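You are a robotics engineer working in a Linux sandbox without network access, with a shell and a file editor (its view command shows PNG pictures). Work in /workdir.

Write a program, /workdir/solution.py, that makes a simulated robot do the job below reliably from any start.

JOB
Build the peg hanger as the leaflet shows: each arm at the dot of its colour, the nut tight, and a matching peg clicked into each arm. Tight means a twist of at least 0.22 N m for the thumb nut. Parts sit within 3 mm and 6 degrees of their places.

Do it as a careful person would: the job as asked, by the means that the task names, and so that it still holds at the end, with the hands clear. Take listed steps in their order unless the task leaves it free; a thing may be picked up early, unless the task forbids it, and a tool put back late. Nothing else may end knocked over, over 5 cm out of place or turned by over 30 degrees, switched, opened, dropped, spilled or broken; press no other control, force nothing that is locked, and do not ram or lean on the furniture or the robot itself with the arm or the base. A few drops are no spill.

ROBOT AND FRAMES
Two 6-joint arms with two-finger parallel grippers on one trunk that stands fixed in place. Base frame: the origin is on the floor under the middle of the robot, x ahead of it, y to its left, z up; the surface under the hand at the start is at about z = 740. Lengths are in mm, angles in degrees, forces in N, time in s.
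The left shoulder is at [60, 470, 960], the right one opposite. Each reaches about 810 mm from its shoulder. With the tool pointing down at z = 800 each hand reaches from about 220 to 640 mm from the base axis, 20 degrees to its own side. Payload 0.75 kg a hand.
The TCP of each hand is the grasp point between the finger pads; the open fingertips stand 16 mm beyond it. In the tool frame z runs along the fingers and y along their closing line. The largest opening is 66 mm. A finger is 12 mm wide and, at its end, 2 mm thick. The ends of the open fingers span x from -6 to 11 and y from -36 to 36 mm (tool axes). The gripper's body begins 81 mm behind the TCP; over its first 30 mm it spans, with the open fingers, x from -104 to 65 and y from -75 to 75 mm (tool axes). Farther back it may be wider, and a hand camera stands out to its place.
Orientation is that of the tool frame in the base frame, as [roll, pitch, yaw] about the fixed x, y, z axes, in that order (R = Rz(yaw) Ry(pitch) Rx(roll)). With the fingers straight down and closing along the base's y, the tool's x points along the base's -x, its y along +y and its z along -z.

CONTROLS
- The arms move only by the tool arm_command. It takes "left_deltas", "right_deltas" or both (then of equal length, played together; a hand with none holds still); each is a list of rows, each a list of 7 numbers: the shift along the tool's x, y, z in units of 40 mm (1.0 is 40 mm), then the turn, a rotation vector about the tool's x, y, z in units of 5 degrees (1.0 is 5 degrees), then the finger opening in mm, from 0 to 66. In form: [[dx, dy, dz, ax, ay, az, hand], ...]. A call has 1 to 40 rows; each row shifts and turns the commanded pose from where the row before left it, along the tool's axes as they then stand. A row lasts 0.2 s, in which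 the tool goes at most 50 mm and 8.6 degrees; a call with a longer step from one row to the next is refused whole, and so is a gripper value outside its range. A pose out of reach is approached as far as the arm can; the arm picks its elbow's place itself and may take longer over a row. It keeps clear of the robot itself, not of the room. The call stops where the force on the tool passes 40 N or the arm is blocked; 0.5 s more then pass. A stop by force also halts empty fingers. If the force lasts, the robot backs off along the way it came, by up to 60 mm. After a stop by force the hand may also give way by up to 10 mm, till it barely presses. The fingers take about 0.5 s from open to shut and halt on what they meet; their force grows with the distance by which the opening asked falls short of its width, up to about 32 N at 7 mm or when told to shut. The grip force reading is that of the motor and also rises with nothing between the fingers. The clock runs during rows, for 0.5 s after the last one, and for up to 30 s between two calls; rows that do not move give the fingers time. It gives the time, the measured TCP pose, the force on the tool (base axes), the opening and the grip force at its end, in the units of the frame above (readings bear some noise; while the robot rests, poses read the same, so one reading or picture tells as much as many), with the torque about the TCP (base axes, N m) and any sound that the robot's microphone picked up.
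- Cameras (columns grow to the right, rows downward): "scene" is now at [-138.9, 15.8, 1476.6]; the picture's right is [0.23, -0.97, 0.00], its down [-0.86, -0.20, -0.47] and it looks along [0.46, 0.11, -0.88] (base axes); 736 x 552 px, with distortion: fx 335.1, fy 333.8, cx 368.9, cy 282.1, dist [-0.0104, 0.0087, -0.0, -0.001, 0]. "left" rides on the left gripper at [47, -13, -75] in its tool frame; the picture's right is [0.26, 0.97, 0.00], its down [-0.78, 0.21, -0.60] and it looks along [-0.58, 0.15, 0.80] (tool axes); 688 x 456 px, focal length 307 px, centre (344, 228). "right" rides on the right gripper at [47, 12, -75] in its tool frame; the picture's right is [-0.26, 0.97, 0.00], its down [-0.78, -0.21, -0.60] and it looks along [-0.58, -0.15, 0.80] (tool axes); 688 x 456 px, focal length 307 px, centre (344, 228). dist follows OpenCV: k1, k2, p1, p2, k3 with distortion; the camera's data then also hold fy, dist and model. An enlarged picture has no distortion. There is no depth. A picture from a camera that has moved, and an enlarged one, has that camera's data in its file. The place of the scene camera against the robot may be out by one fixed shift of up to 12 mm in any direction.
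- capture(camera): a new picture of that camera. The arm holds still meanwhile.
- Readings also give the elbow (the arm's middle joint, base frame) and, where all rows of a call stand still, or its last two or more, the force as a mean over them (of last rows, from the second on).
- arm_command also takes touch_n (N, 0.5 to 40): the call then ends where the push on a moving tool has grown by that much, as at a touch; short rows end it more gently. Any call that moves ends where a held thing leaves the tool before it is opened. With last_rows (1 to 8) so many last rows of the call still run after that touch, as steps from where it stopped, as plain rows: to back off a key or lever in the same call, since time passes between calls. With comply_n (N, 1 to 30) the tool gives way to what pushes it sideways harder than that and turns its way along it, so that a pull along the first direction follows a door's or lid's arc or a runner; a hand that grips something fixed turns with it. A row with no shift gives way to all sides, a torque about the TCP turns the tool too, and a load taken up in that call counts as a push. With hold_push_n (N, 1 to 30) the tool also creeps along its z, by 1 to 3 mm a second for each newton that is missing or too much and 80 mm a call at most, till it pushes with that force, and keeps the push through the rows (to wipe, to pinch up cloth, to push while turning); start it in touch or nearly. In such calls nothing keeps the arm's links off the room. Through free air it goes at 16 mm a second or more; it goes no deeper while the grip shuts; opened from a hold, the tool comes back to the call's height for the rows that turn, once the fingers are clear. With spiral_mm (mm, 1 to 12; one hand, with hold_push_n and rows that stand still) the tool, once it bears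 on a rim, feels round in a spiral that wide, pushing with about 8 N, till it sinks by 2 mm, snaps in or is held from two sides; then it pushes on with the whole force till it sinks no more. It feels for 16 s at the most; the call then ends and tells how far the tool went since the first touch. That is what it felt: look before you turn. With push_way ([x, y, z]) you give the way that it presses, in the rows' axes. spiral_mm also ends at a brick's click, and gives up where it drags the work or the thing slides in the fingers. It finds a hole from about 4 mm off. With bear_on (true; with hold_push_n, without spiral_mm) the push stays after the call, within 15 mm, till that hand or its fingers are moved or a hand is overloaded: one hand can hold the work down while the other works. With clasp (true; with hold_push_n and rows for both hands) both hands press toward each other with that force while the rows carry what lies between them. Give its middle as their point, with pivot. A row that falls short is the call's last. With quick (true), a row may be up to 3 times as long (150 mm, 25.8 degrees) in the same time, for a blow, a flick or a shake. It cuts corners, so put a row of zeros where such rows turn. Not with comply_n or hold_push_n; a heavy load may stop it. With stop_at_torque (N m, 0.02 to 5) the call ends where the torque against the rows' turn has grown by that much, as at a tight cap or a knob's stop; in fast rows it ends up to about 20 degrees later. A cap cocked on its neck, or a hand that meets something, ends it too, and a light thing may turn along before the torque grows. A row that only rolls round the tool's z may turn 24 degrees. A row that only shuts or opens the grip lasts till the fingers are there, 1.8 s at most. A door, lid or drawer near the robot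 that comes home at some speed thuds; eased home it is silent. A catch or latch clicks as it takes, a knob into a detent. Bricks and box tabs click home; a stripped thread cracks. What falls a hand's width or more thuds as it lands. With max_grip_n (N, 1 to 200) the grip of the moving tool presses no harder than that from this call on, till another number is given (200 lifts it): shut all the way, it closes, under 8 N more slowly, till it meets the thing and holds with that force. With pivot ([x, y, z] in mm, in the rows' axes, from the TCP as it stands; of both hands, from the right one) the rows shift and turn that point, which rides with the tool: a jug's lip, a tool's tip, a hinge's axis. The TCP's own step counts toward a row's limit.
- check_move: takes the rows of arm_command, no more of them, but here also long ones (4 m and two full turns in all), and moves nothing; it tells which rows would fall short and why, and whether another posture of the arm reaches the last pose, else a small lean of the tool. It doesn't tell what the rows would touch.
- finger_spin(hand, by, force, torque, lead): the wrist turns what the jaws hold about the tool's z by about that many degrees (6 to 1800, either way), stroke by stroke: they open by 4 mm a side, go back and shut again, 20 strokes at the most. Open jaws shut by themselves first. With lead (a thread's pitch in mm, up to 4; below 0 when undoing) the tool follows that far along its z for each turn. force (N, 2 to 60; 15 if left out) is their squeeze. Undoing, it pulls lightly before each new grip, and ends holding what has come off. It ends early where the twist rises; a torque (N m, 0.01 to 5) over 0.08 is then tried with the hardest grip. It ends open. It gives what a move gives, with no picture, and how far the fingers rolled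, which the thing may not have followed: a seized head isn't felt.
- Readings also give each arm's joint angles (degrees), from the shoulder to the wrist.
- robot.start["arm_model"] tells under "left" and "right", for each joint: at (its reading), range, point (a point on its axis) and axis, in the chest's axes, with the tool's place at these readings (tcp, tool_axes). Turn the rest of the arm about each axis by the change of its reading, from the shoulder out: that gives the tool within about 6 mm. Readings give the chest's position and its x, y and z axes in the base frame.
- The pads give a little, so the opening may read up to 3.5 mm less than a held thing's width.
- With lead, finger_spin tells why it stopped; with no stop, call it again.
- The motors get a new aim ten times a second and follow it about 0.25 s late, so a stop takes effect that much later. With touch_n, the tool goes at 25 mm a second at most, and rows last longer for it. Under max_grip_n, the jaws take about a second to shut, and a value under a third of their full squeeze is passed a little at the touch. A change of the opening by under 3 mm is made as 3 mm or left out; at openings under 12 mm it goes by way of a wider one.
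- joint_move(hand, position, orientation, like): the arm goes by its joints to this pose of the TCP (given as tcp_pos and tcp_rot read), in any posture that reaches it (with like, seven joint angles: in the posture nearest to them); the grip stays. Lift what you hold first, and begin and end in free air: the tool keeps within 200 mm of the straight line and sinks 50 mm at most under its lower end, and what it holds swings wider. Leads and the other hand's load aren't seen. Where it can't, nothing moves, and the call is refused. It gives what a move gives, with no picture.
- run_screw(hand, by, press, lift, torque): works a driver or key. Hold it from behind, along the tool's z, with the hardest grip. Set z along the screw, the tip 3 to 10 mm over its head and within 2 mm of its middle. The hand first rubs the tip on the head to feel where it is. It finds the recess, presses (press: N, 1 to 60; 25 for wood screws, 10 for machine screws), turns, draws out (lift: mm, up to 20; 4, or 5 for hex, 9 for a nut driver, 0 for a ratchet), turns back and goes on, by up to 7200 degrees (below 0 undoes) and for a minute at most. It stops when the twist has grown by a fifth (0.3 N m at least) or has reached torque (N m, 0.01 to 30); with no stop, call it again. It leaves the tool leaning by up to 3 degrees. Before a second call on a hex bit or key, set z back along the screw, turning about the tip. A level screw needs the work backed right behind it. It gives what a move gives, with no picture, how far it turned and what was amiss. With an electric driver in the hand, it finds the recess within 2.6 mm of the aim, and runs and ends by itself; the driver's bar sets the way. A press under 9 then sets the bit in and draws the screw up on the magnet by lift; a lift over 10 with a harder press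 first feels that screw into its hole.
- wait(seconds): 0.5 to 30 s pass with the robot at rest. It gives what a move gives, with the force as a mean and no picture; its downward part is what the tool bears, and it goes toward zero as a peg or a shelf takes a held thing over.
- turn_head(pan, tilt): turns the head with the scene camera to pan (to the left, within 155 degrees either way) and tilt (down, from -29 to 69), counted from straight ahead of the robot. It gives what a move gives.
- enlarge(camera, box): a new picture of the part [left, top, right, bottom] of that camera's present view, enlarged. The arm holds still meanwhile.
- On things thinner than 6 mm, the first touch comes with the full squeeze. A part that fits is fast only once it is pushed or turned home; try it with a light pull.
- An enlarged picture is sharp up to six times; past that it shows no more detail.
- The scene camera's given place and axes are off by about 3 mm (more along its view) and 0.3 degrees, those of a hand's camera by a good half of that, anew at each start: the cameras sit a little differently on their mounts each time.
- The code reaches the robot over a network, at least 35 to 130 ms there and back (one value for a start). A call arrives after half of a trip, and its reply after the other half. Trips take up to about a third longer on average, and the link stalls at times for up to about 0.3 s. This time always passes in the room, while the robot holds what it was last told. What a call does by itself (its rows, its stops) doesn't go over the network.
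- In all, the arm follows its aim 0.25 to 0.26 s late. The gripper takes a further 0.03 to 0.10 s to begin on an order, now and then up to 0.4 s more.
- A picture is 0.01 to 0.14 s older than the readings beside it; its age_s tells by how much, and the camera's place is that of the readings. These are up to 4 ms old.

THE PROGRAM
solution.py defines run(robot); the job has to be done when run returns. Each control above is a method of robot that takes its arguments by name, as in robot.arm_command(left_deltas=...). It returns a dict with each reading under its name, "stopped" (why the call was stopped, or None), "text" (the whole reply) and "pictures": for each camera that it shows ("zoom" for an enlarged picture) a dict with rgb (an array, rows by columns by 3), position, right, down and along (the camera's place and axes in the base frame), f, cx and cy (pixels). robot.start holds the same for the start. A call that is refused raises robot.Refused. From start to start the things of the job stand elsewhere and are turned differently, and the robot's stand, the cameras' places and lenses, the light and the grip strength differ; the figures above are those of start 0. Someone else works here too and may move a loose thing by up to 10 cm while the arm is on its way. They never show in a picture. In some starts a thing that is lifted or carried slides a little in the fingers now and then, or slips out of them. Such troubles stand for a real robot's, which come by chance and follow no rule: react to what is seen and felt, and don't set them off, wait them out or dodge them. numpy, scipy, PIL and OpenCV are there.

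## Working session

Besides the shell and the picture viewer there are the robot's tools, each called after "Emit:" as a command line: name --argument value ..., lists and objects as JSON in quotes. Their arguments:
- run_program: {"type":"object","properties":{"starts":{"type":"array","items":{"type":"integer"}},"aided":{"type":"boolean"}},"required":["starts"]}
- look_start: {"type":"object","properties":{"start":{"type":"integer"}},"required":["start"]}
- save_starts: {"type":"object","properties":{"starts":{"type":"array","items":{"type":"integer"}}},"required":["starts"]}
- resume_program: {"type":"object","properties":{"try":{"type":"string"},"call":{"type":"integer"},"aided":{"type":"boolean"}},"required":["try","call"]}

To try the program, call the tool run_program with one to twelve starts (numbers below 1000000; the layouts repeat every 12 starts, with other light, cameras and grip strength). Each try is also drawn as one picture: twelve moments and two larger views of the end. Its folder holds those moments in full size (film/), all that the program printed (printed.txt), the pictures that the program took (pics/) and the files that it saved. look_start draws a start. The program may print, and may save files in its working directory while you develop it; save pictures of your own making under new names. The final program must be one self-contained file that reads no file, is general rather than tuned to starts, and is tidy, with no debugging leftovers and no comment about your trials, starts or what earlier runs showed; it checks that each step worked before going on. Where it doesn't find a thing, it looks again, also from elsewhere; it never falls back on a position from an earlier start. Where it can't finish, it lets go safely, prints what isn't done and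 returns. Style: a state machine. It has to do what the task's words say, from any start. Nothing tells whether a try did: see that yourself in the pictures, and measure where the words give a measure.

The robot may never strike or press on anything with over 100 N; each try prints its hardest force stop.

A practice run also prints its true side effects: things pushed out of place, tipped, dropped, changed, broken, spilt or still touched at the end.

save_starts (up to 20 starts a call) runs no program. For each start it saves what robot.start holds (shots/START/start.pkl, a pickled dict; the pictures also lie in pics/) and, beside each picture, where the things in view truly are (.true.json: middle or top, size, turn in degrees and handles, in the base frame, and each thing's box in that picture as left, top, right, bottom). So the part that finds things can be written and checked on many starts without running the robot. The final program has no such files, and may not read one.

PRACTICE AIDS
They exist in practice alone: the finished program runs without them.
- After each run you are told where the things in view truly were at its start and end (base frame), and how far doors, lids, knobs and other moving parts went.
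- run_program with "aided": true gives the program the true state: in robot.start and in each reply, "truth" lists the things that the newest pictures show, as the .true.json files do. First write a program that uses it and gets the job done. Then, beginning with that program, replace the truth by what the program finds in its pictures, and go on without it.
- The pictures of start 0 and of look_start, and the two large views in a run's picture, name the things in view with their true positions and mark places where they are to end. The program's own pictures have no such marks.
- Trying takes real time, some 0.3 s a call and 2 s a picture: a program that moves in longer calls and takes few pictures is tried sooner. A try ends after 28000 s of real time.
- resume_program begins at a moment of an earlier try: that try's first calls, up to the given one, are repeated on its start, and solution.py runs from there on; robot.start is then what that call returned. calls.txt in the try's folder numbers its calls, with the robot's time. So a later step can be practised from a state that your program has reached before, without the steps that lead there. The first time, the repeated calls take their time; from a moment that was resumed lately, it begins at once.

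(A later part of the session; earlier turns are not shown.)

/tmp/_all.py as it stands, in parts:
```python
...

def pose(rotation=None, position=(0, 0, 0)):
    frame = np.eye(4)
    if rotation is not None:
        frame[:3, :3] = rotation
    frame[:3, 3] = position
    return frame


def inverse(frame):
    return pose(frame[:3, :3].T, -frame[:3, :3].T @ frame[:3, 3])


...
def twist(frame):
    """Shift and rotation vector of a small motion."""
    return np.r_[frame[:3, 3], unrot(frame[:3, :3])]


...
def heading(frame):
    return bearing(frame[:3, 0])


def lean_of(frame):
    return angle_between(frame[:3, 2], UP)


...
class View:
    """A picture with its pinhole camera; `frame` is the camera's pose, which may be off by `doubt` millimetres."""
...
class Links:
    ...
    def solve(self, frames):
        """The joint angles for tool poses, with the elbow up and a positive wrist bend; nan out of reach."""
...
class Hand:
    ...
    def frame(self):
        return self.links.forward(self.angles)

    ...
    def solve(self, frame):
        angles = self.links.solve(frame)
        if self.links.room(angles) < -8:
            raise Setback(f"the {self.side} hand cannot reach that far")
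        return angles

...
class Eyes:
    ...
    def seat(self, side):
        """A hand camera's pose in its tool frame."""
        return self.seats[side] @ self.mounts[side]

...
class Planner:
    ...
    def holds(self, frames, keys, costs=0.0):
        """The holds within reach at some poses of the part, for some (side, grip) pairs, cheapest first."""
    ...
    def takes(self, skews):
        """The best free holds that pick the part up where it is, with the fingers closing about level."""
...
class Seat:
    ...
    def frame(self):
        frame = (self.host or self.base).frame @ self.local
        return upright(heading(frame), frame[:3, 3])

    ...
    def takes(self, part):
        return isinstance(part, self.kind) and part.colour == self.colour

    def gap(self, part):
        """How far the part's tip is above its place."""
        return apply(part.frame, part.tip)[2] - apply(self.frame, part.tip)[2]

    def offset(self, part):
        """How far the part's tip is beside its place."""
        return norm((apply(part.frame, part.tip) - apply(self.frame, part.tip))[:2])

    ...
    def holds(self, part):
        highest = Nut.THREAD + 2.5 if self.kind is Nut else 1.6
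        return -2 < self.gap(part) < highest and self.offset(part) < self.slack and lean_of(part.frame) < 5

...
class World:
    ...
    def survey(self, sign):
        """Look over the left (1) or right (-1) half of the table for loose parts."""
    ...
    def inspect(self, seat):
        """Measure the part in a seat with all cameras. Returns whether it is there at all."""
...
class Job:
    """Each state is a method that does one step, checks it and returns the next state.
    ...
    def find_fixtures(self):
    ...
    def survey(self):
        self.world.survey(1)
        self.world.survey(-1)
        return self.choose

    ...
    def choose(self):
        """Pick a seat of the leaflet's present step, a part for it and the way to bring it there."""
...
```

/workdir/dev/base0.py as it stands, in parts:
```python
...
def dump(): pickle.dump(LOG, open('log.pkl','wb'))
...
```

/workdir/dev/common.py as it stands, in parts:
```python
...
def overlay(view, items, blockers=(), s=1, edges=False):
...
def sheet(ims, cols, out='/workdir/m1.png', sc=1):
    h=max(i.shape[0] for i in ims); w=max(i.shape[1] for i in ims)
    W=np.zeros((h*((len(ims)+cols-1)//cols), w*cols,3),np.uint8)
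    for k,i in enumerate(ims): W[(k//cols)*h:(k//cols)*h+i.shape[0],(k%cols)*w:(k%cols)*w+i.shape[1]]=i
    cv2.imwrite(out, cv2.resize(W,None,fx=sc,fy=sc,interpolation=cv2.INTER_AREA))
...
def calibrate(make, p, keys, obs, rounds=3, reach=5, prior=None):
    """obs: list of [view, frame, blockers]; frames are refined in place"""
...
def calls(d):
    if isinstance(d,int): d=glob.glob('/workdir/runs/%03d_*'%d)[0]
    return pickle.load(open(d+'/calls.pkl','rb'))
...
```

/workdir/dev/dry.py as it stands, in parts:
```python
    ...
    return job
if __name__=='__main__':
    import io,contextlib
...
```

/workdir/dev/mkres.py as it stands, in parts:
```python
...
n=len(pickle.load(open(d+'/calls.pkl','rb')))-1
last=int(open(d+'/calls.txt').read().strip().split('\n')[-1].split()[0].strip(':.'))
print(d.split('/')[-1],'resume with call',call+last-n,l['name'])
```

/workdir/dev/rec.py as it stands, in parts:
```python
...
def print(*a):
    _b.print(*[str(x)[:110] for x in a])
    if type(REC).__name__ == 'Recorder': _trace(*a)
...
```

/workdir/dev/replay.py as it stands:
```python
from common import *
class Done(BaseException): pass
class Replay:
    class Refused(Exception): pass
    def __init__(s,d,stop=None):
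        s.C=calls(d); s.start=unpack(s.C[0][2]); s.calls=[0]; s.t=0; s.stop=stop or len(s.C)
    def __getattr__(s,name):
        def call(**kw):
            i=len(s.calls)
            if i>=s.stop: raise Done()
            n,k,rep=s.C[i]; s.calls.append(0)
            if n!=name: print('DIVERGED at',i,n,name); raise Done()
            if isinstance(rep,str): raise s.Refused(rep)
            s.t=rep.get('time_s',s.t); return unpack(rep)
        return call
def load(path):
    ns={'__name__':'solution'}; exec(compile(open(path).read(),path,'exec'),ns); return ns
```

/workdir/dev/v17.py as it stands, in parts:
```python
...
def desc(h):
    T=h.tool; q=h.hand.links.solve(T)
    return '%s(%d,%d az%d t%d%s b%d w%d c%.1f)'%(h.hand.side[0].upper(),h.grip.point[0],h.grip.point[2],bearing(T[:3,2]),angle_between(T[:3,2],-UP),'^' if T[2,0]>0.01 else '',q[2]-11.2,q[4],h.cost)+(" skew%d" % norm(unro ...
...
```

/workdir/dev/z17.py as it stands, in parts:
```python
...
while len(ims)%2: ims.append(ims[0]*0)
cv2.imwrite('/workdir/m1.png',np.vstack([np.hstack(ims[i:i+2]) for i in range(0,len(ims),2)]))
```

View /workdir/runs/039_start59/film.png

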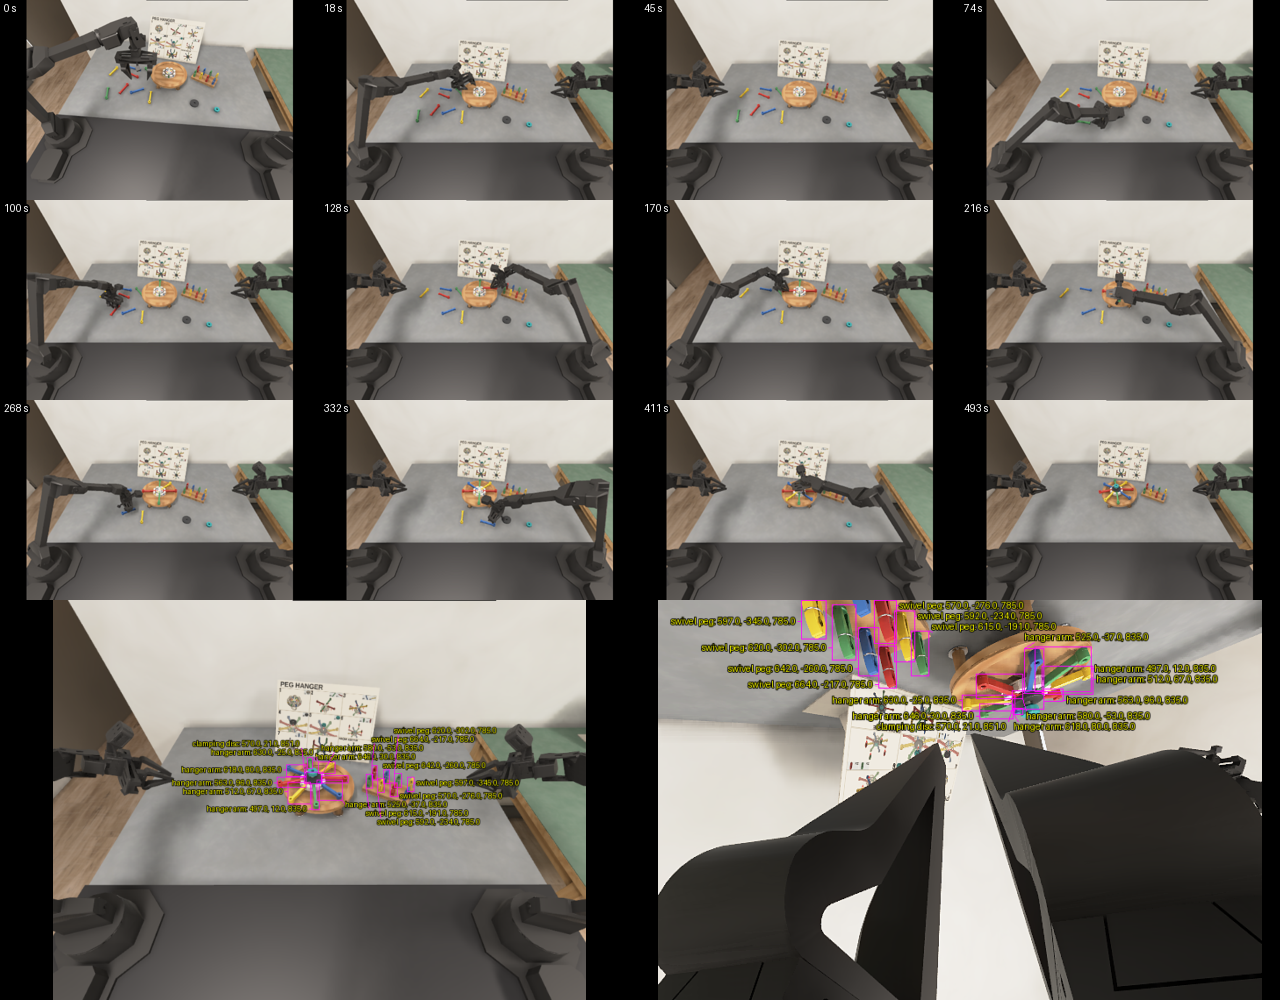

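```bash
cd /workdir && cat > dev/pp.py <<'EOF'
"""pp.py RUN first last [cols] -> sheet of a try's own pictures between two calls"""
import glob,sys,cv2,numpy as np
d=glob.glob('/workdir/runs/'+sys.argv[1]+'*')[0]
pc=[l.split() for l in open(d+'/calls.txt') if l.split()[-1] in('enlarge','capture')]
fs=sorted(glob.glob(d+'/pics/*.png'),key=lambda f:int(f.split('/')[-1].split('_')[0]))
fs=fs[len(fs)-len(pc):]
M={int(c[0]):(f,c[1]) for c,f in zip(pc,fs)}
if __name__=='__main__':
    if ',' in sys.argv[2]: want=[int(x) for x in sys.argv[2].split(',') if x]; cols=int(sys.argv[3]) if len(sys.argv)>3 else 3
    else: want=[c for c in M if int(sys.argv[2])<=c<=int(sys.argv[3])]; cols=int(sys.argv[4]) if len(sys.argv)>4 else 3
    w=1500//cols; h=w*3//4; ims=[]
    for c in want:
        im=cv2.imread(M[c][0]); im=cv2.resize(im,(w,round(im.shape[0]*w/im.shape[1])),interpolation=cv2.INTER_AREA); o=np.zeros((h,w,3),np.uint8); o[:im.shape[0]]=im[:h]
        cv2.putText(o,'%d %ss'%(c,M[c][1]),(5,20),0,.6,(0,0,255),2); ims.append(o)
    while len(ims)%cols: ims.append(ims[0]*0)
    cv2.imwrite('/workdir/m1.png',np.vstack([np.hstack(ims[i:i+cols]) for i in range(0,len(ims),cols)]))
EOF
awk '$1>=350{printf "%s %s %s | ", $1,$2,substr($4,1,5)}' runs/039_start59/calls.txt; echo; python3 dev/pp.py 039_start59 355 392 4
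```

```text
350 415.8 arm_c | 351 419.8 arm_c | 352 420.6 joint | 353 420.7 enlar | 354 420.8 enlar | 355 420.9 enlar | 356 426.8 arm_c | 357 426.9 enlar | 358 428.7 arm_c | 359 429.5 arm_c | 360 430.3 arm_c | 361 431.8 arm_c | 362 436.2 arm_c | 363 436.2 enlar | 364 436.4 enlar | 365 437.5 arm_c | 366 438.3 arm_c | 367 438.3 enlar | 368 438.5 enlar | 369 439.4 arm_c | 370 440.2 arm_c | 371 441.1 arm_c | 372 441.8 arm_c | 373 442.6 arm_c | 374 446.0 arm_c | 375 446.1 enlar | 376 446.2 enlar | 377 448.3 arm_c | 378 449.1 joint | 379 451.1 arm_c | 380 452.6 arm_c | 381 453.4 arm_c | 382 454.8 arm_c | 383 455.6 joint | 384 459.4 arm_c | 385 460.2 joint | 386 460.2 enlar | 387 461.7 enlar | 388 465.8 arm_c | 389 465.8 captu | 390 468.5 arm_c | 391 468.5 captu | 392 471.0 arm_c | 393 471.1 captu | 394 474.2 arm_c | 395 474.3 captu | 396 477.0 arm_c | 397 480.2 arm_c | 398 480.2 captu | 399 482.9 arm_c | 400 483.0 captu | 401 485.5 arm_c | 402 485.6 captu | 403 488.6 arm_c | 404 488.7 captu | 405 491.9 arm_c | 406 492.0 enlar | 407 492.8 enlar | 
```

View /workdir/m1.png

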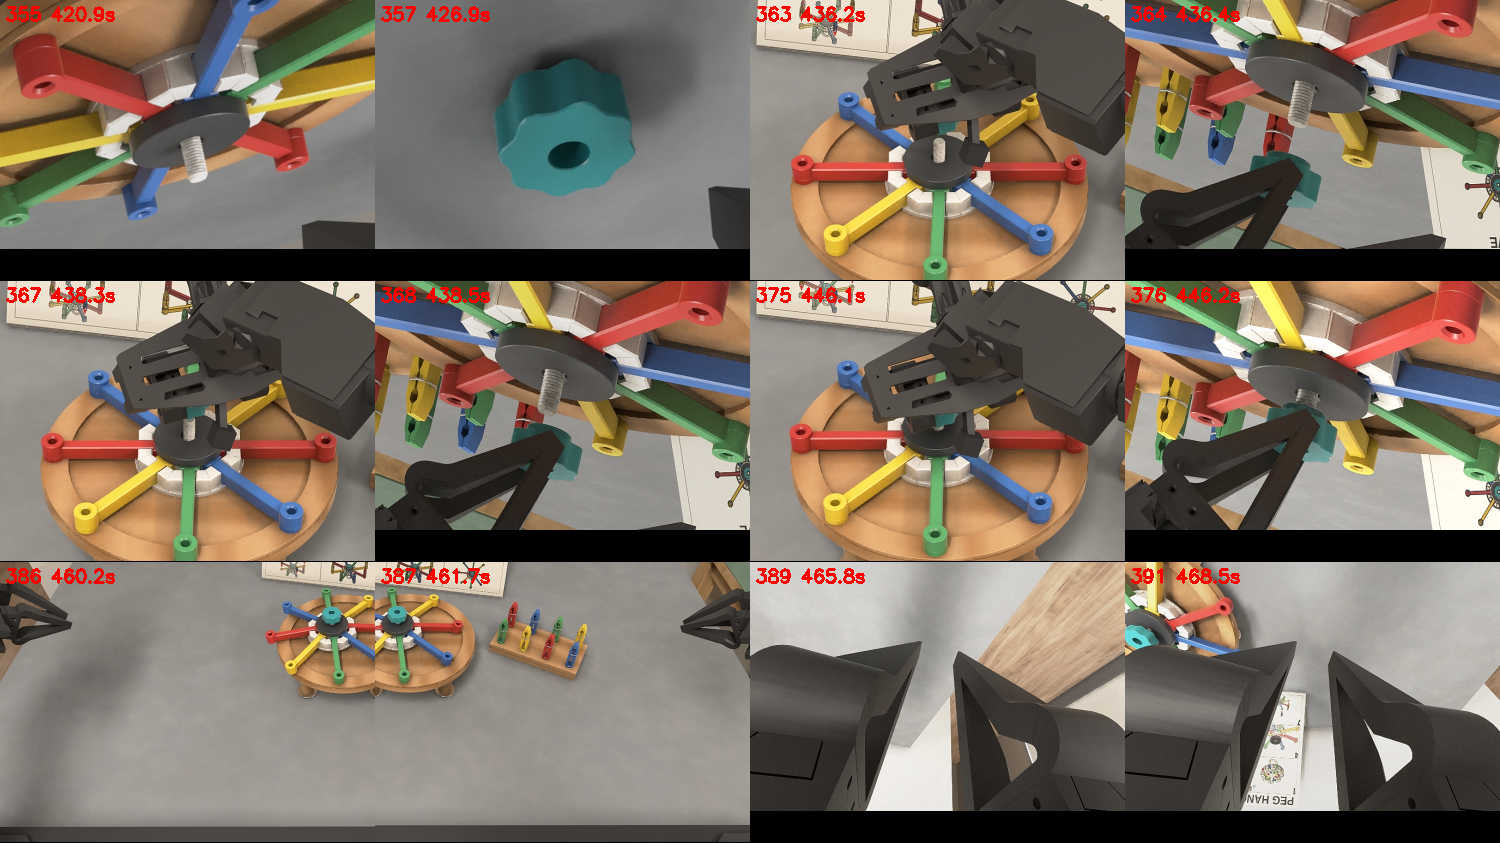

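```bash
cd /workdir && awk '$1>=325{printf "%s %s %s | ", $1,$2,substr($4,1,5)}' runs/039_start43/calls.txt; echo; python3 dev/pp.py 039_start43 335 425 5; cp m1.png m2.png; awk '$1>=545{printf "%s %s %s | ", $1,$2,substr($4,1,5)}' runs/039_start48/calls.txt; python3 dev/pp.py 039_start48 578 602 4
```

```text
325 436.0 arm_c | 326 436.8 joint | 327 437.0 enlar | 328 437.2 enlar | 329 437.6 enlar | 330 441.6 arm_c | 331 441.7 enlar | 332 443.2 arm_c | 333 444.1 arm_c | 334 444.9 arm_c | 335 445.9 arm_c | 336 446.7 arm_c | 337 447.6 arm_c | 338 449.1 arm_c | 339 452.8 arm_c | 340 453.0 enlar | 341 453.3 enlar | 342 454.7 arm_c | 343 455.6 arm_c | 344 455.7 enlar | 345 456.1 enlar | 346 457.1 arm_c | 347 458.0 arm_c | 348 458.9 arm_c | 349 459.8 arm_c | 350 460.7 arm_c | 351 460.9 enlar | 352 461.2 enlar | 353 462.6 arm_c | 354 463.4 arm_c | 355 464.3 arm_c | 356 465.2 arm_c | 357 466.0 arm_c | 358 467.1 arm_c | 359 470.9 arm_c | 360 471.8 joint | 361 471.9 enlar | 362 472.1 enlar | 363 472.3 enlar | 364 472.9 enlar | 365 473.1 enlar | 366 473.3 enlar | 367 473.7 enlar | 368 474.3 enlar | 369 478.0 arm_c | 370 478.2 enlar | 371 481.7 arm_c | 372 482.5 joint | 373 482.7 enlar | 374 483.0 enlar | 375 483.2 enlar | 376 483.6 enlar | 377 483.9 enlar | 378 488.3 arm_c | 379 488.4 enlar | 380 489.9 arm_c | 381 490.9 arm_c | 382 491.7 arm_c | 383 493.3 arm_c | 384 496.0 arm_c | 385 496.1 enlar | 386 496.5 enlar | 387 497.7 arm_c | 388 498.5 arm_c | 389 498.7 enlar | 390 499.0 enlar | 391 500.0 arm_c | 392 500.8 arm_c | 393 501.7 arm_c | 394 501.8 enlar | 395 502.1 enlar | 396 503.1 arm_c | 397 504.1 arm_c | 398 504.9 arm_c | 399 505.9 arm_c | 400 506.7 arm_c | 401 507.8 arm_c | 402 512.0 arm_c | 403 512.9 joint | 404 513.0 enlar | 405 513.3 enlar | 406 513.5 enlar | 407 514.1 enlar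 | 408 514.3 enlar | 409 514.5 enlar | 410 514.9 enlar | 411 515.2 enlar | 412 518.9 arm_c | 413 519.0 enlar | 414 522.5 arm_c | 415 523.4 joint | 416 523.5 enlar | 417 523.8 enlar | 418 524.0 enlar | 419 524.4 enlar | 420 524.7 enlar | 421 529.5 arm_c | 422 529.6 enlar | 423 531.1 arm_c | 424 532.0 arm_c | 425 532.8 arm_c | 426 534.4 arm_c | 427 536.9 arm_c | 428 537.0 enlar | 429 537.3 enlar | 430 538.5 arm_c | 431 539.3 arm_c | 432 539.5 enlar | 433 539.8 enlar | 434 540.8 arm_c | 435 541.7 arm_c | 436 542.6 arm_c | 437 543.4 arm_c | 438 543.5 enlar | 439 543.8 enlar | 440 544.8 arm_c | 441 545.6 arm_c | 442 546.5 arm_c | 443 547.3 arm_c | 444 548.1 arm_c | 445 550.0 arm_c | 446 554.5 arm_c | 447 555.4 joint | 448 555.5 enlar | 449 555.8 enlar | 450 556.0 enlar | 451 556.4 enlar | 452 556.6 enlar | 453 556.8 enlar | 454 557.2 enlar | 455 557.5 enlar | 456 560.9 arm_c | 457 561.0 enlar | 458 562.5 arm_c | 459 563.4 arm_c | 460 564.2 arm_c | 461 565.1 arm_c | 462 565.9 arm_c | 463 567.5 arm_c | 464 570.0 arm_c | 465 570.1 enlar | 466 570.4 enlar | 467 571.6 arm_c | 468 572.5 arm_c | 469 572.6 enlar | 470 572.9 enlar | 471 573.9 arm_c | 472 574.8 arm_c | 473 575.6 arm_c | 474 576.5 arm_c | 475 577.4 arm_c | 476 587.8 arm_c | 477 587.9 enlar | 478 588.2 enlar | 479 589.7 arm_c | 480 590.6 joint | 481 590.8 enlar | 482 591.1 enlar | 483 592.2 arm_c | 484 593.7 arm_c | 485 597.4 arm_c | 486 598.3 joint | 487 598.4 enlar | 488 598.7 enlar | 489 602.2 arm_c | 490 602.4 captu | 491 605.1 arm_c | 492 605.2 captu | 493 607.4 arm_c | 494 607.5 captu | 495 610.0 arm_c | 496 610.2 captu | 497 613.0 arm_c | 498 616.2 arm_c | 499 616.4 captu | 500 619.1 arm_c | 501 619.3 captu | 502 621.4 arm_c | 503 621.5 captu | 504 624.4 arm_c | 505 624.5 captu | 506 627.3 arm_c | 507 627.5 enlar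 | 508 627.7 enlar | 
545 763.1 arm_c | 546 764.0 arm_c | 547 764.8 arm_c | 548 765.6 arm_c | 549 766.5 arm_c | 550 772.8 arm_c | 551 772.8 enlar | 552 772.9 enlar | 553 773.0 enlar | 554 774.3 arm_c | 555 775.1 arm_c | 556 775.2 enlar | 557 775.2 enlar | 558 775.4 enlar | 559 776.6 arm_c | 560 777.4 arm_c | 561 778.2 arm_c | 562 779.2 arm_c | 563 780.1 arm_c | 564 781.1 arm_c | 565 782.0 arm_c | 566 783.0 arm_c | 567 784.0 arm_c | 568 784.9 arm_c | 569 785.0 enlar | 570 785.1 enlar | 571 785.2 enlar | 572 786.3 arm_c | 573 786.3 enlar | 574 786.4 enlar | 575 786.5 enlar | 576 787.6 arm_c | 577 793.1 arm_c | 578 793.9 joint | 579 794.0 enlar | 580 795.1 enlar | 581 795.2 enlar | 582 795.3 enlar | 583 798.9 arm_c | 584 799.0 captu | 585 801.6 arm_c | 586 801.7 captu | 587 803.7 arm_c | 588 803.8 captu | 589 806.2 arm_c | 590 806.3 captu | 591 809.1 arm_c | 592 812.3 arm_c | 593 812.3 captu | 594 815.0 arm_c | 595 815.1 captu | 596 817.1 arm_c | 597 817.2 captu | 598 819.9 arm_c | 599 820.0 captu | 600 822.7 arm_c | 601 822.8 enlar | 602 822.9 enlar | 
```

View /workdir/m2.png

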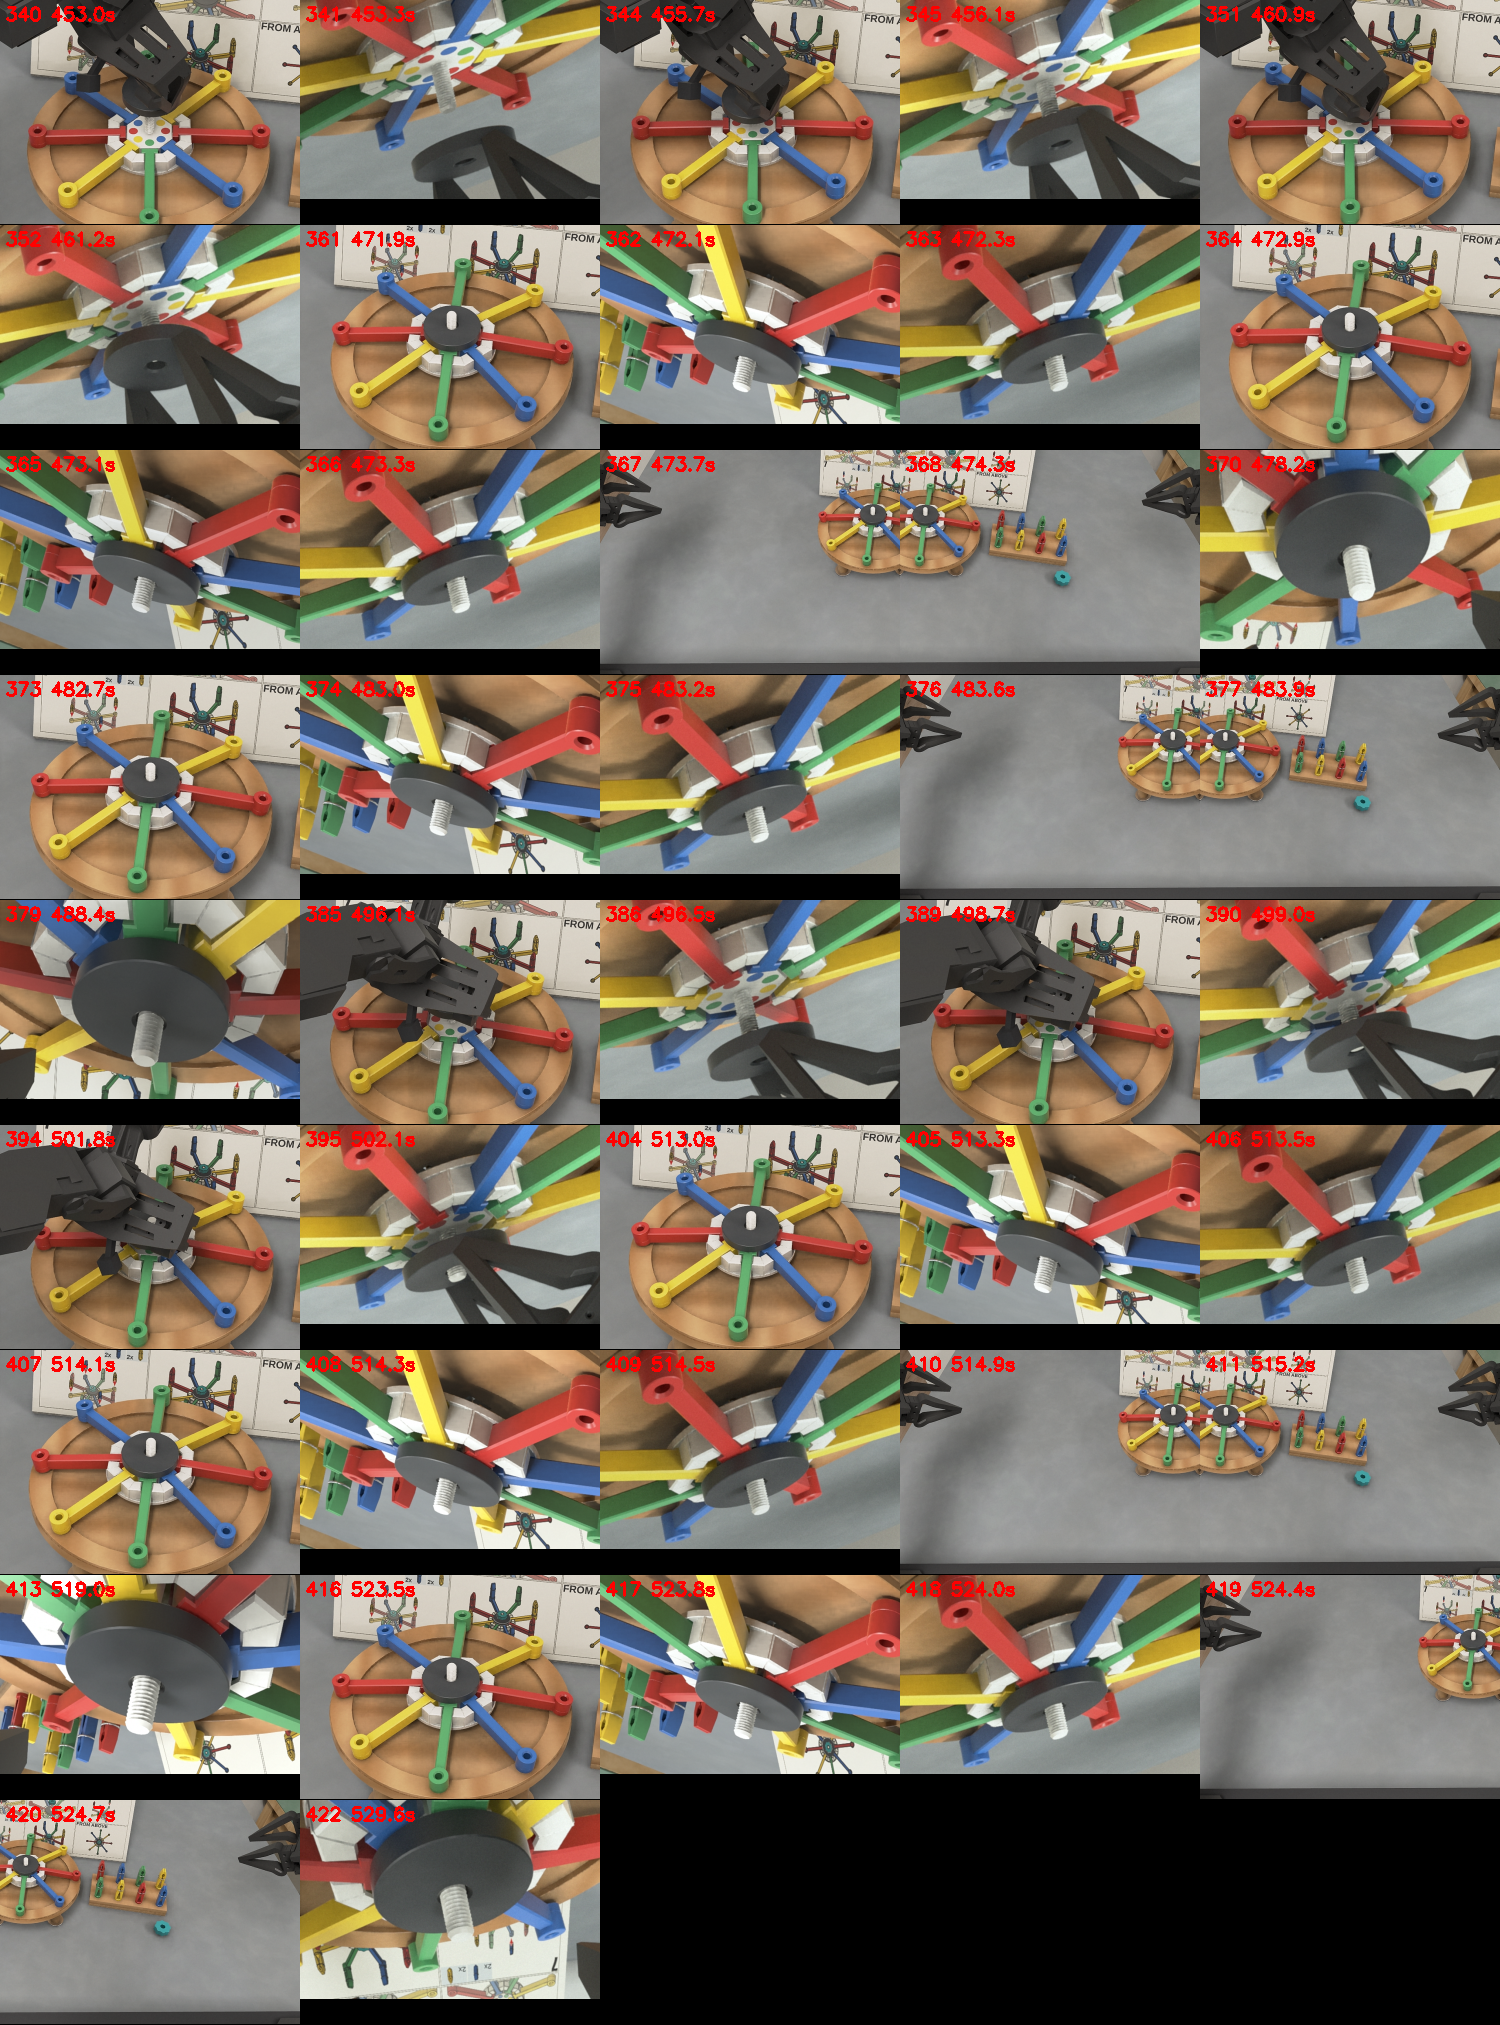

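View /workdir/m1.png

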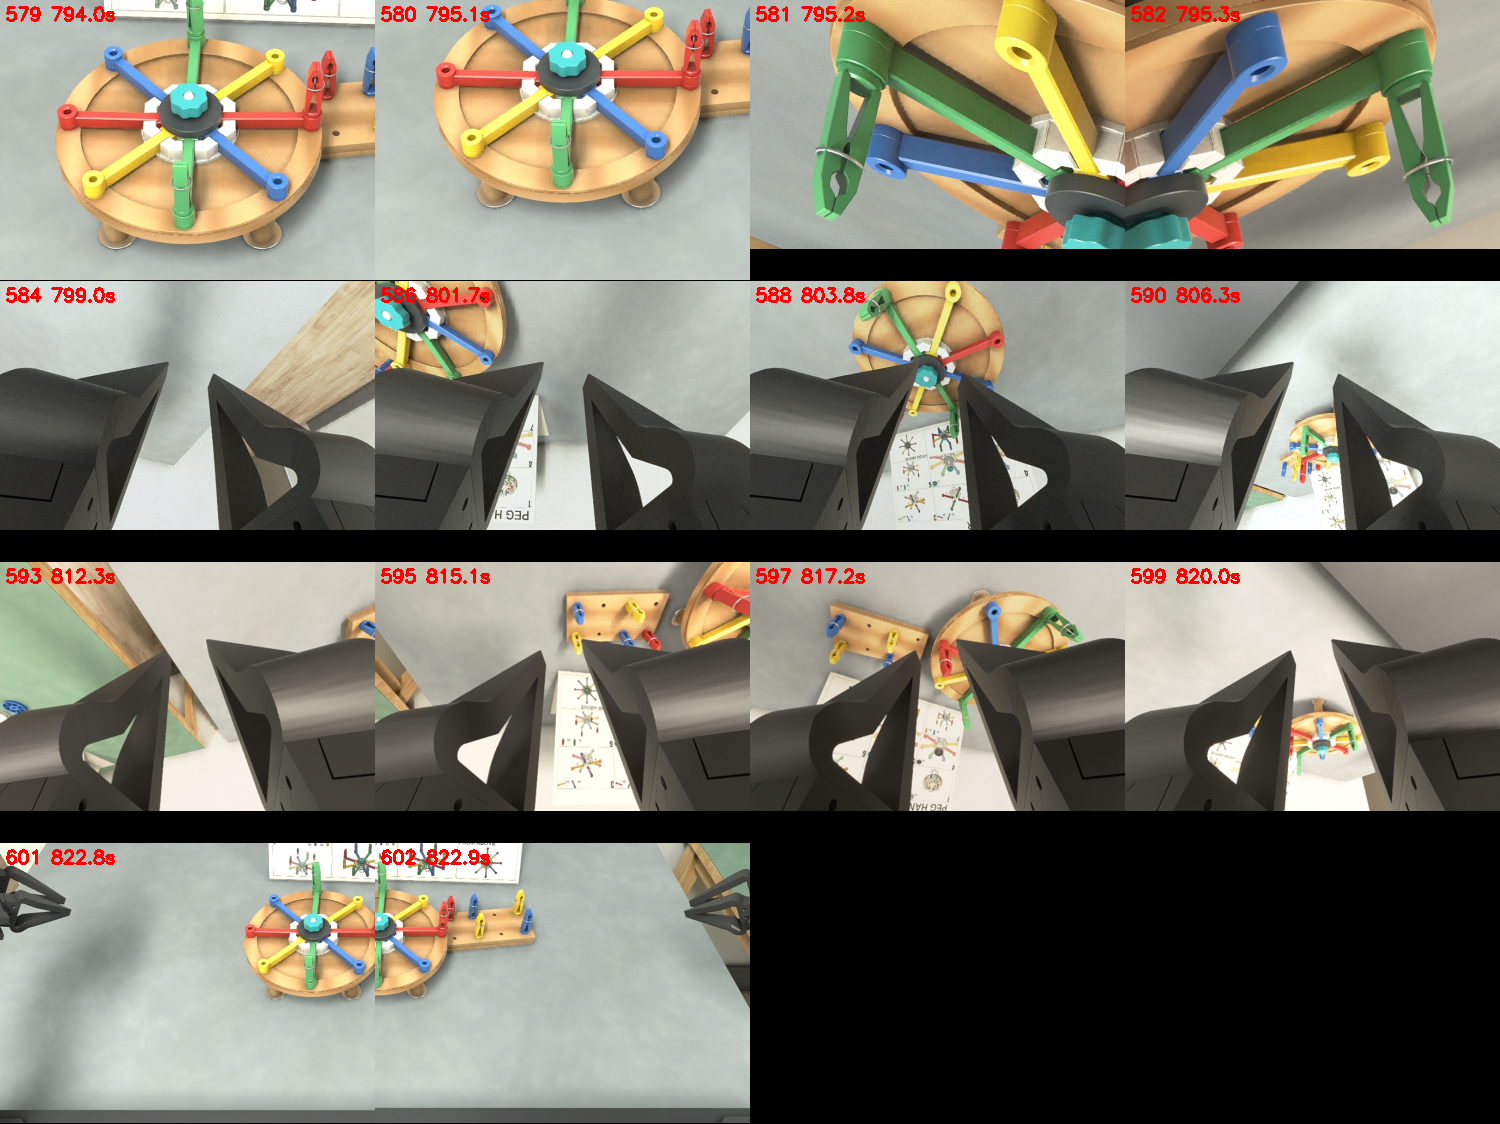

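```bash
cd /workdir/dev && cat > repic.py <<'EOF'
"""a Job fed with the saved pictures of a try of the final file; the hands are placed by their cameras' poses"""
from common import *
class Pics:
    class Refused(Exception): pass
    def __init__(s,run):
        d=s.d=glob.glob('/workdir/runs/'+run+'*')[0]
        pc=[int(l.split()[0]) for l in open(d+'/calls.txt') if l.split()[-1] in('enlarge','capture')]
        fs=sorted(glob.glob(d+'/pics/*.png'),key=lambda f:int(f.split('/')[-1].split('_')[0]))
        s.files=dict(zip(pc,fs[len(fs)-len(pc):])); s.order=pc; s.i=0
        base=pickle.load(open(sorted(glob.glob('/workdir/shots/*/start.pkl'))[0],'rb'))
        n=d.split('start')[-1]; p='/workdir/shots/%s/start.pkl'%n
        s.start=pickle.load(open(p,'rb'))
    def goto(s,call): s.i=s.order.index(call)
    def picture(s,camera):
        f=s.files[s.order[s.i]]; s.call=s.order[s.i]; s.i+=1
        p=json.load(open(f[:-4]+'.json')); p['rgb']=cv2.imread(f)[:,:,::-1].copy()
        assert (p['position'][2]>1400)==(camera=='scene'),(s.call,camera)
        if camera!='scene':
            H=s.job.hands[camera]; H.reading=H.model.solve(View(p).frame@inverse(s.job.eyes.seats[camera]))
        return p
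    def capture(s,camera): return dict(pictures={camera:s.picture(camera)})
    def enlarge(s,camera,box): return dict(pictures=dict(zoom=s.picture(camera)))
    def turn_head(s,**k): pass
def begin(run):
    R=Pics(run); job=R.job=Job(R)
    for h in job.hands.values():
        h.anchor=lambda a,h=h: setattr(h,'reading',a-h.offsets); h.travel=lambda room,a,*x,h=h,**k: setattr(h,'reading',a-h.offsets)
    job.find_fixtures(); job.calibrate(); job.survey()
    return R,job
EOF
ls ../shots | tr '\n' ' '; ls ../runs/039_start48/pics | sort -n | head -8
```

```text
0 1 10 11 2 3 4 5 6 7 8 9 000_left.json
000_left.png
000_right.json
000_right.png
000_scene.json
000_scene.png
005_scene.json
005_scene.png
```

Emit:
save_starts --starts '[43,48,59]'

```text
shots/43: start.pkl, pics/000_scene.true.json, pics/000_right.true.json, pics/000_left.true.json
shots/48: start.pkl, pics/000_scene.true.json, pics/000_right.true.json, pics/000_left.true.json
shots/59: start.pkl, pics/000_scene.true.json, pics/000_right.true.json, pics/000_left.true.json
```

```bash
cd /workdir/dev && cat > z18.py <<'EOF'
from repic import *
from v17 import desc
R,job=begin('039_start48'); w=job.world
print(R.call,w.hub.frame[:3,3],heading(w.hub.frame)); print(job.eyes.known)
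for p in w.loose: print(p.name,p.middle,round(heading(p.frame)),p.toppled)
for s in w.seats:
    if s.kind is not Peg:
        s.part=next(p for p in w.loose if s.takes(p)); w.loose.remove(s.part); s.part.frame=s.frame; s.done=True
job.tight=True
for i in range(5):
    st=job.choose()
    if st.__name__!='take': break
    print(job.seat.name,round(heading(job.seat.frame)),job.part.middle,[desc(h) for h in job.holds])
    s=job.seat; s.part=job.part; w.loose.remove(s.part); s.part.frame=job.holds[-1].frame; s.done=True
pickle.dump(0,open('/tmp/x','wb'))
EOF
python3 z18.py
```

```text
31 [524.35  54.87 832.99] 0.556068256014764
[[-0.93  0.1   0.06  1.01  0.1  -0.34]
 [-0.21 -0.04  0.05  2.23 -3.24 -1.07]
 [ 1.88  0.93  1.42 -2.35 -1.65 -0.34]
 [-5.61 -2.13  3.19  0.02 -0.2  -0.29]
 [ 0.06 -0.47 -0.52 -0.06 -0.03 -0.02]
 [-0.6   1.55  2.01 -0.03 -0.07 -0.05]
 [-0.22 -0.12 -0.01  0.04  0.03 -0.01]]
yellow arm [446.51 186.24 749.3 ] 180 False
green arm [438.98 450.   749.3 ] 150 False
blue arm [461.35 319.83 749.3 ] -3 False
red arm [484.1  241.91 749.3 ] 18 False
blue arm [605.65 358.16 749.3 ] -8 False
red arm [620.76 303.48 749.3 ] 5 False
yellow arm [602.45 489.13 749.3 ] 95 False
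green arm [658.36 198.98 749.3 ] -72 False
dark disc [ 320.22 -249.33  744.5 ] 0 False
teal nut [ 492.97 -364.94  748.9 ] 5 False
green peg [571.72 -94.01 785.5 ] 98 False
yellow peg [ 579.25 -142.08  785.5 ] 98 False
red peg [ 584.22 -189.18  785.5 ] 98 False
blue peg [ 591.31 -237.3   785.5 ] 98 False
red peg [626.62 -86.18 785.5 ] 98 False
blue peg [ 633.63 -134.07  785.5 ] 98 False
green peg [ 639.83 -181.47  785.5 ] 98 False
yellow peg [ 647.51 -229.69  785.5 ] 98 False
green peg 1 [ 639.83 -181.47  785.5 ] ['R(0,41 az7 t38 b57 w29 c0.6)', 'R(0,41 az59 t38 b73 w41 c0.1)', 'L(0,20 az-120 t69 b63 w77 c1.3)', 'L(0,20 az-59 t69 b55 w30 c4.2)']
red peg -89 [ 584.22 -189.18  785.5 ] ['R(0,20 az7 t29 b68 w30 c0.5)', 'R(0,20 az0 t29 b47 w56 c1.2)']
red peg 91 [626.62 -86.18 785.5 ] ['R(0,41 az7 t38 b36 w42 c2.4)', 'R(0,41 az59 t38 b73 w41 c0.1)', 'L(0,20 az-120 t69 b63 w77 c1.3)', 'L(0,20 az0 t69 b97 w49 c1.9)']
green peg -179 [571.72 -94.01 785.5 ] ['R(0,50 az98 t54 b35 w68 c3.4)', 'R(0,50 az0 t54 b46 w64 c1.7)']
yellow peg -44 [ 647.51 -229.69  785.5 ] ['R(0,41 az7 t45 b71 w15 c2.7)', 'R(0,41 az45 t45 b43 w29 c1.1)']
```

```bash
cd /workdir/dev && cat > z19.py <<'EOF'
from repic import *
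import common
R,job=begin('039_start43'); w=job.world
print(R.call,w.hub.frame[:3,3],heading(w.hub.frame)); print(job.eyes.known)
for s in w.seats:
    if s.kind is Arm:
        s.part=next(p for p in w.loose if s.takes(p)); w.loose.remove(s.part); s.part.frame=s.frame; s.done=True
s=[s for s in w.seats if s.kind is Disc][0]; s.part=next(p for p in w.loose if s.takes(p)); w.loose.remove(s.part)
_f=common.fit_shape; ims=[]
def fs(sights,shape,start,*a):
    f=_f(sights,shape,start,*a); print('   fit','+'.join(v.camera[0] for v,_ in sights),shape.colour,round(f.share,2),f.count,twist(inverse(start)@f.frame)); fs.last=sights; return f
common.fit_shape=fs
for c in (327,361,364,404):
    R.goto(c)
    if c==327:
        a=[a for a in w.seats if a.kind is Arm][-1]; w.inspect(a); continue
    s.part.frame=s.frame
    print(c,w.inspect(s),s.gap(s.part),s.offset(s.part),lean_of(s.part.frame),s.part.frame[:3,3],w.hub.frame[:3,3])
    if c==361: ims+=[overlay(v,[s.part.item,w.hub.item],b) for v,b in fs.last]
sheet(ims,2)
EOF
python3 z19.py
```

```text
31 [520.66   1.18 833.01] 0.09452576507554505
[[ 0.66  0.13  0.17 -2.76  0.   -0.9 ]
 [ 0.85  0.11 -0.22 -2.38  0.09  3.33]
 [ 0.66 -1.71 -0.16  0.21  1.11 -1.66]
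 [-4.68  5.4  -4.1  -0.04 -0.15  0.09]
 [ 0.28 -0.27 -1.24 -0.01  0.07  0.05]
 [ 0.43  0.62 -0.2   0.01 -0.04 -0.01]
 [ 0.31  0.17  0.01 -0.07  0.02  0.03]]
   fit s None 1.0 98 [ 0.8  -0.97 -0.   -0.    0.01  0.09]
   fit l None 0.99 85 [ 0.08 -0.63  0.01  0.05  0.01 -0.03]
   fit r None 1.0 87 [ 0.03  0.51 -0.08 -0.03  0.03 -0.04]
   fit s+l+r yellow 0.82 353 [-0.3   0.07 -0.08 -0.95  0.13  0.86]
   fit s None 0.0 0 [0. 0. 0. 0. 0. 0.]
   fit l None 0.0 0 [0. 0. 0. 0. 0. 0.]
   fit r None 0.0 0 [0. 0. 0. 0. 0. 0.]
   fit s+l+r dark 0.11 58 [ 1.2  -0.84  2.37 -3.12  5.01 -0.37]
   fit s+l+r dark 0.11 58 [ 1.2  -0.84  2.37 -3.12  5.01 -0.37]
   fit s+l+r dark 0.29 141 [-0.77 -2.2   3.07 -5.06  1.27  0.04]
   fit s+l+r dark 0.14 74 [-1.16  1.06 -2.48 -3.17  0.33  0.32]
361 False 8.06774967598244 2.3328499400453486 5.217344254649113 [520.69  -1.99 841.08] [521.46   0.22 833.01]
   fit s None 0.0 0 [0. 0. 0. 0. 0. 0.]
   fit l None 0.0 0 [0. 0. 0. 0. 0. 0.]
   fit r None 0.0 0 [0. 0. 0. 0. 0. 0.]
   fit s+l+r dark 0.11 56 [ 1.13 -0.76  2.13 -3.16  6.03 -0.43]
   fit s+l+r dark 0.11 56 [ 1.13 -0.76  2.13 -3.16  6.03 -0.43]
   fit s+l+r dark 0.27 127 [-0.95 -2.04  3.41 -4.04  1.72  0.91]
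   fit s+l+r dark 0.13 62 [-2.36  0.97 -2.26 -3.57 -1.06 -0.48]
364 False 8.407006377090624 2.2549069142418308 4.3935890371487085 [520.51  -1.83 841.42] [521.46   0.22 833.01]
   fit s None 0.0 0 [0. 0. 0. 0. 0. 0.]
   fit l None 0.0 0 [0. 0. 0. 0. 0. 0.]
   fit r None 0.0 0 [0. 0. 0. 0. 0. 0.]
   fit s+l+r dark 0.16 73 [ 0.73 -2.41  2.27 -5.16  7.57  0.84]
   fit s+l+r dark 0.16 73 [ 0.73 -2.41  2.27 -5.16  7.57  0.84]
   fit s+l+r dark 0.29 134 [-2.03 -2.86  3.39 -3.39  2.45  0.93]
   fit s+l+r dark 0.14 72 [-1.96  0.83 -2.52 -4.   -1.42 -0.53]
404 False 8.391904678684796 3.504325350457018 4.187319013108907 [519.44  -2.64 841.4 ] [521.46   0.22 833.01]
```

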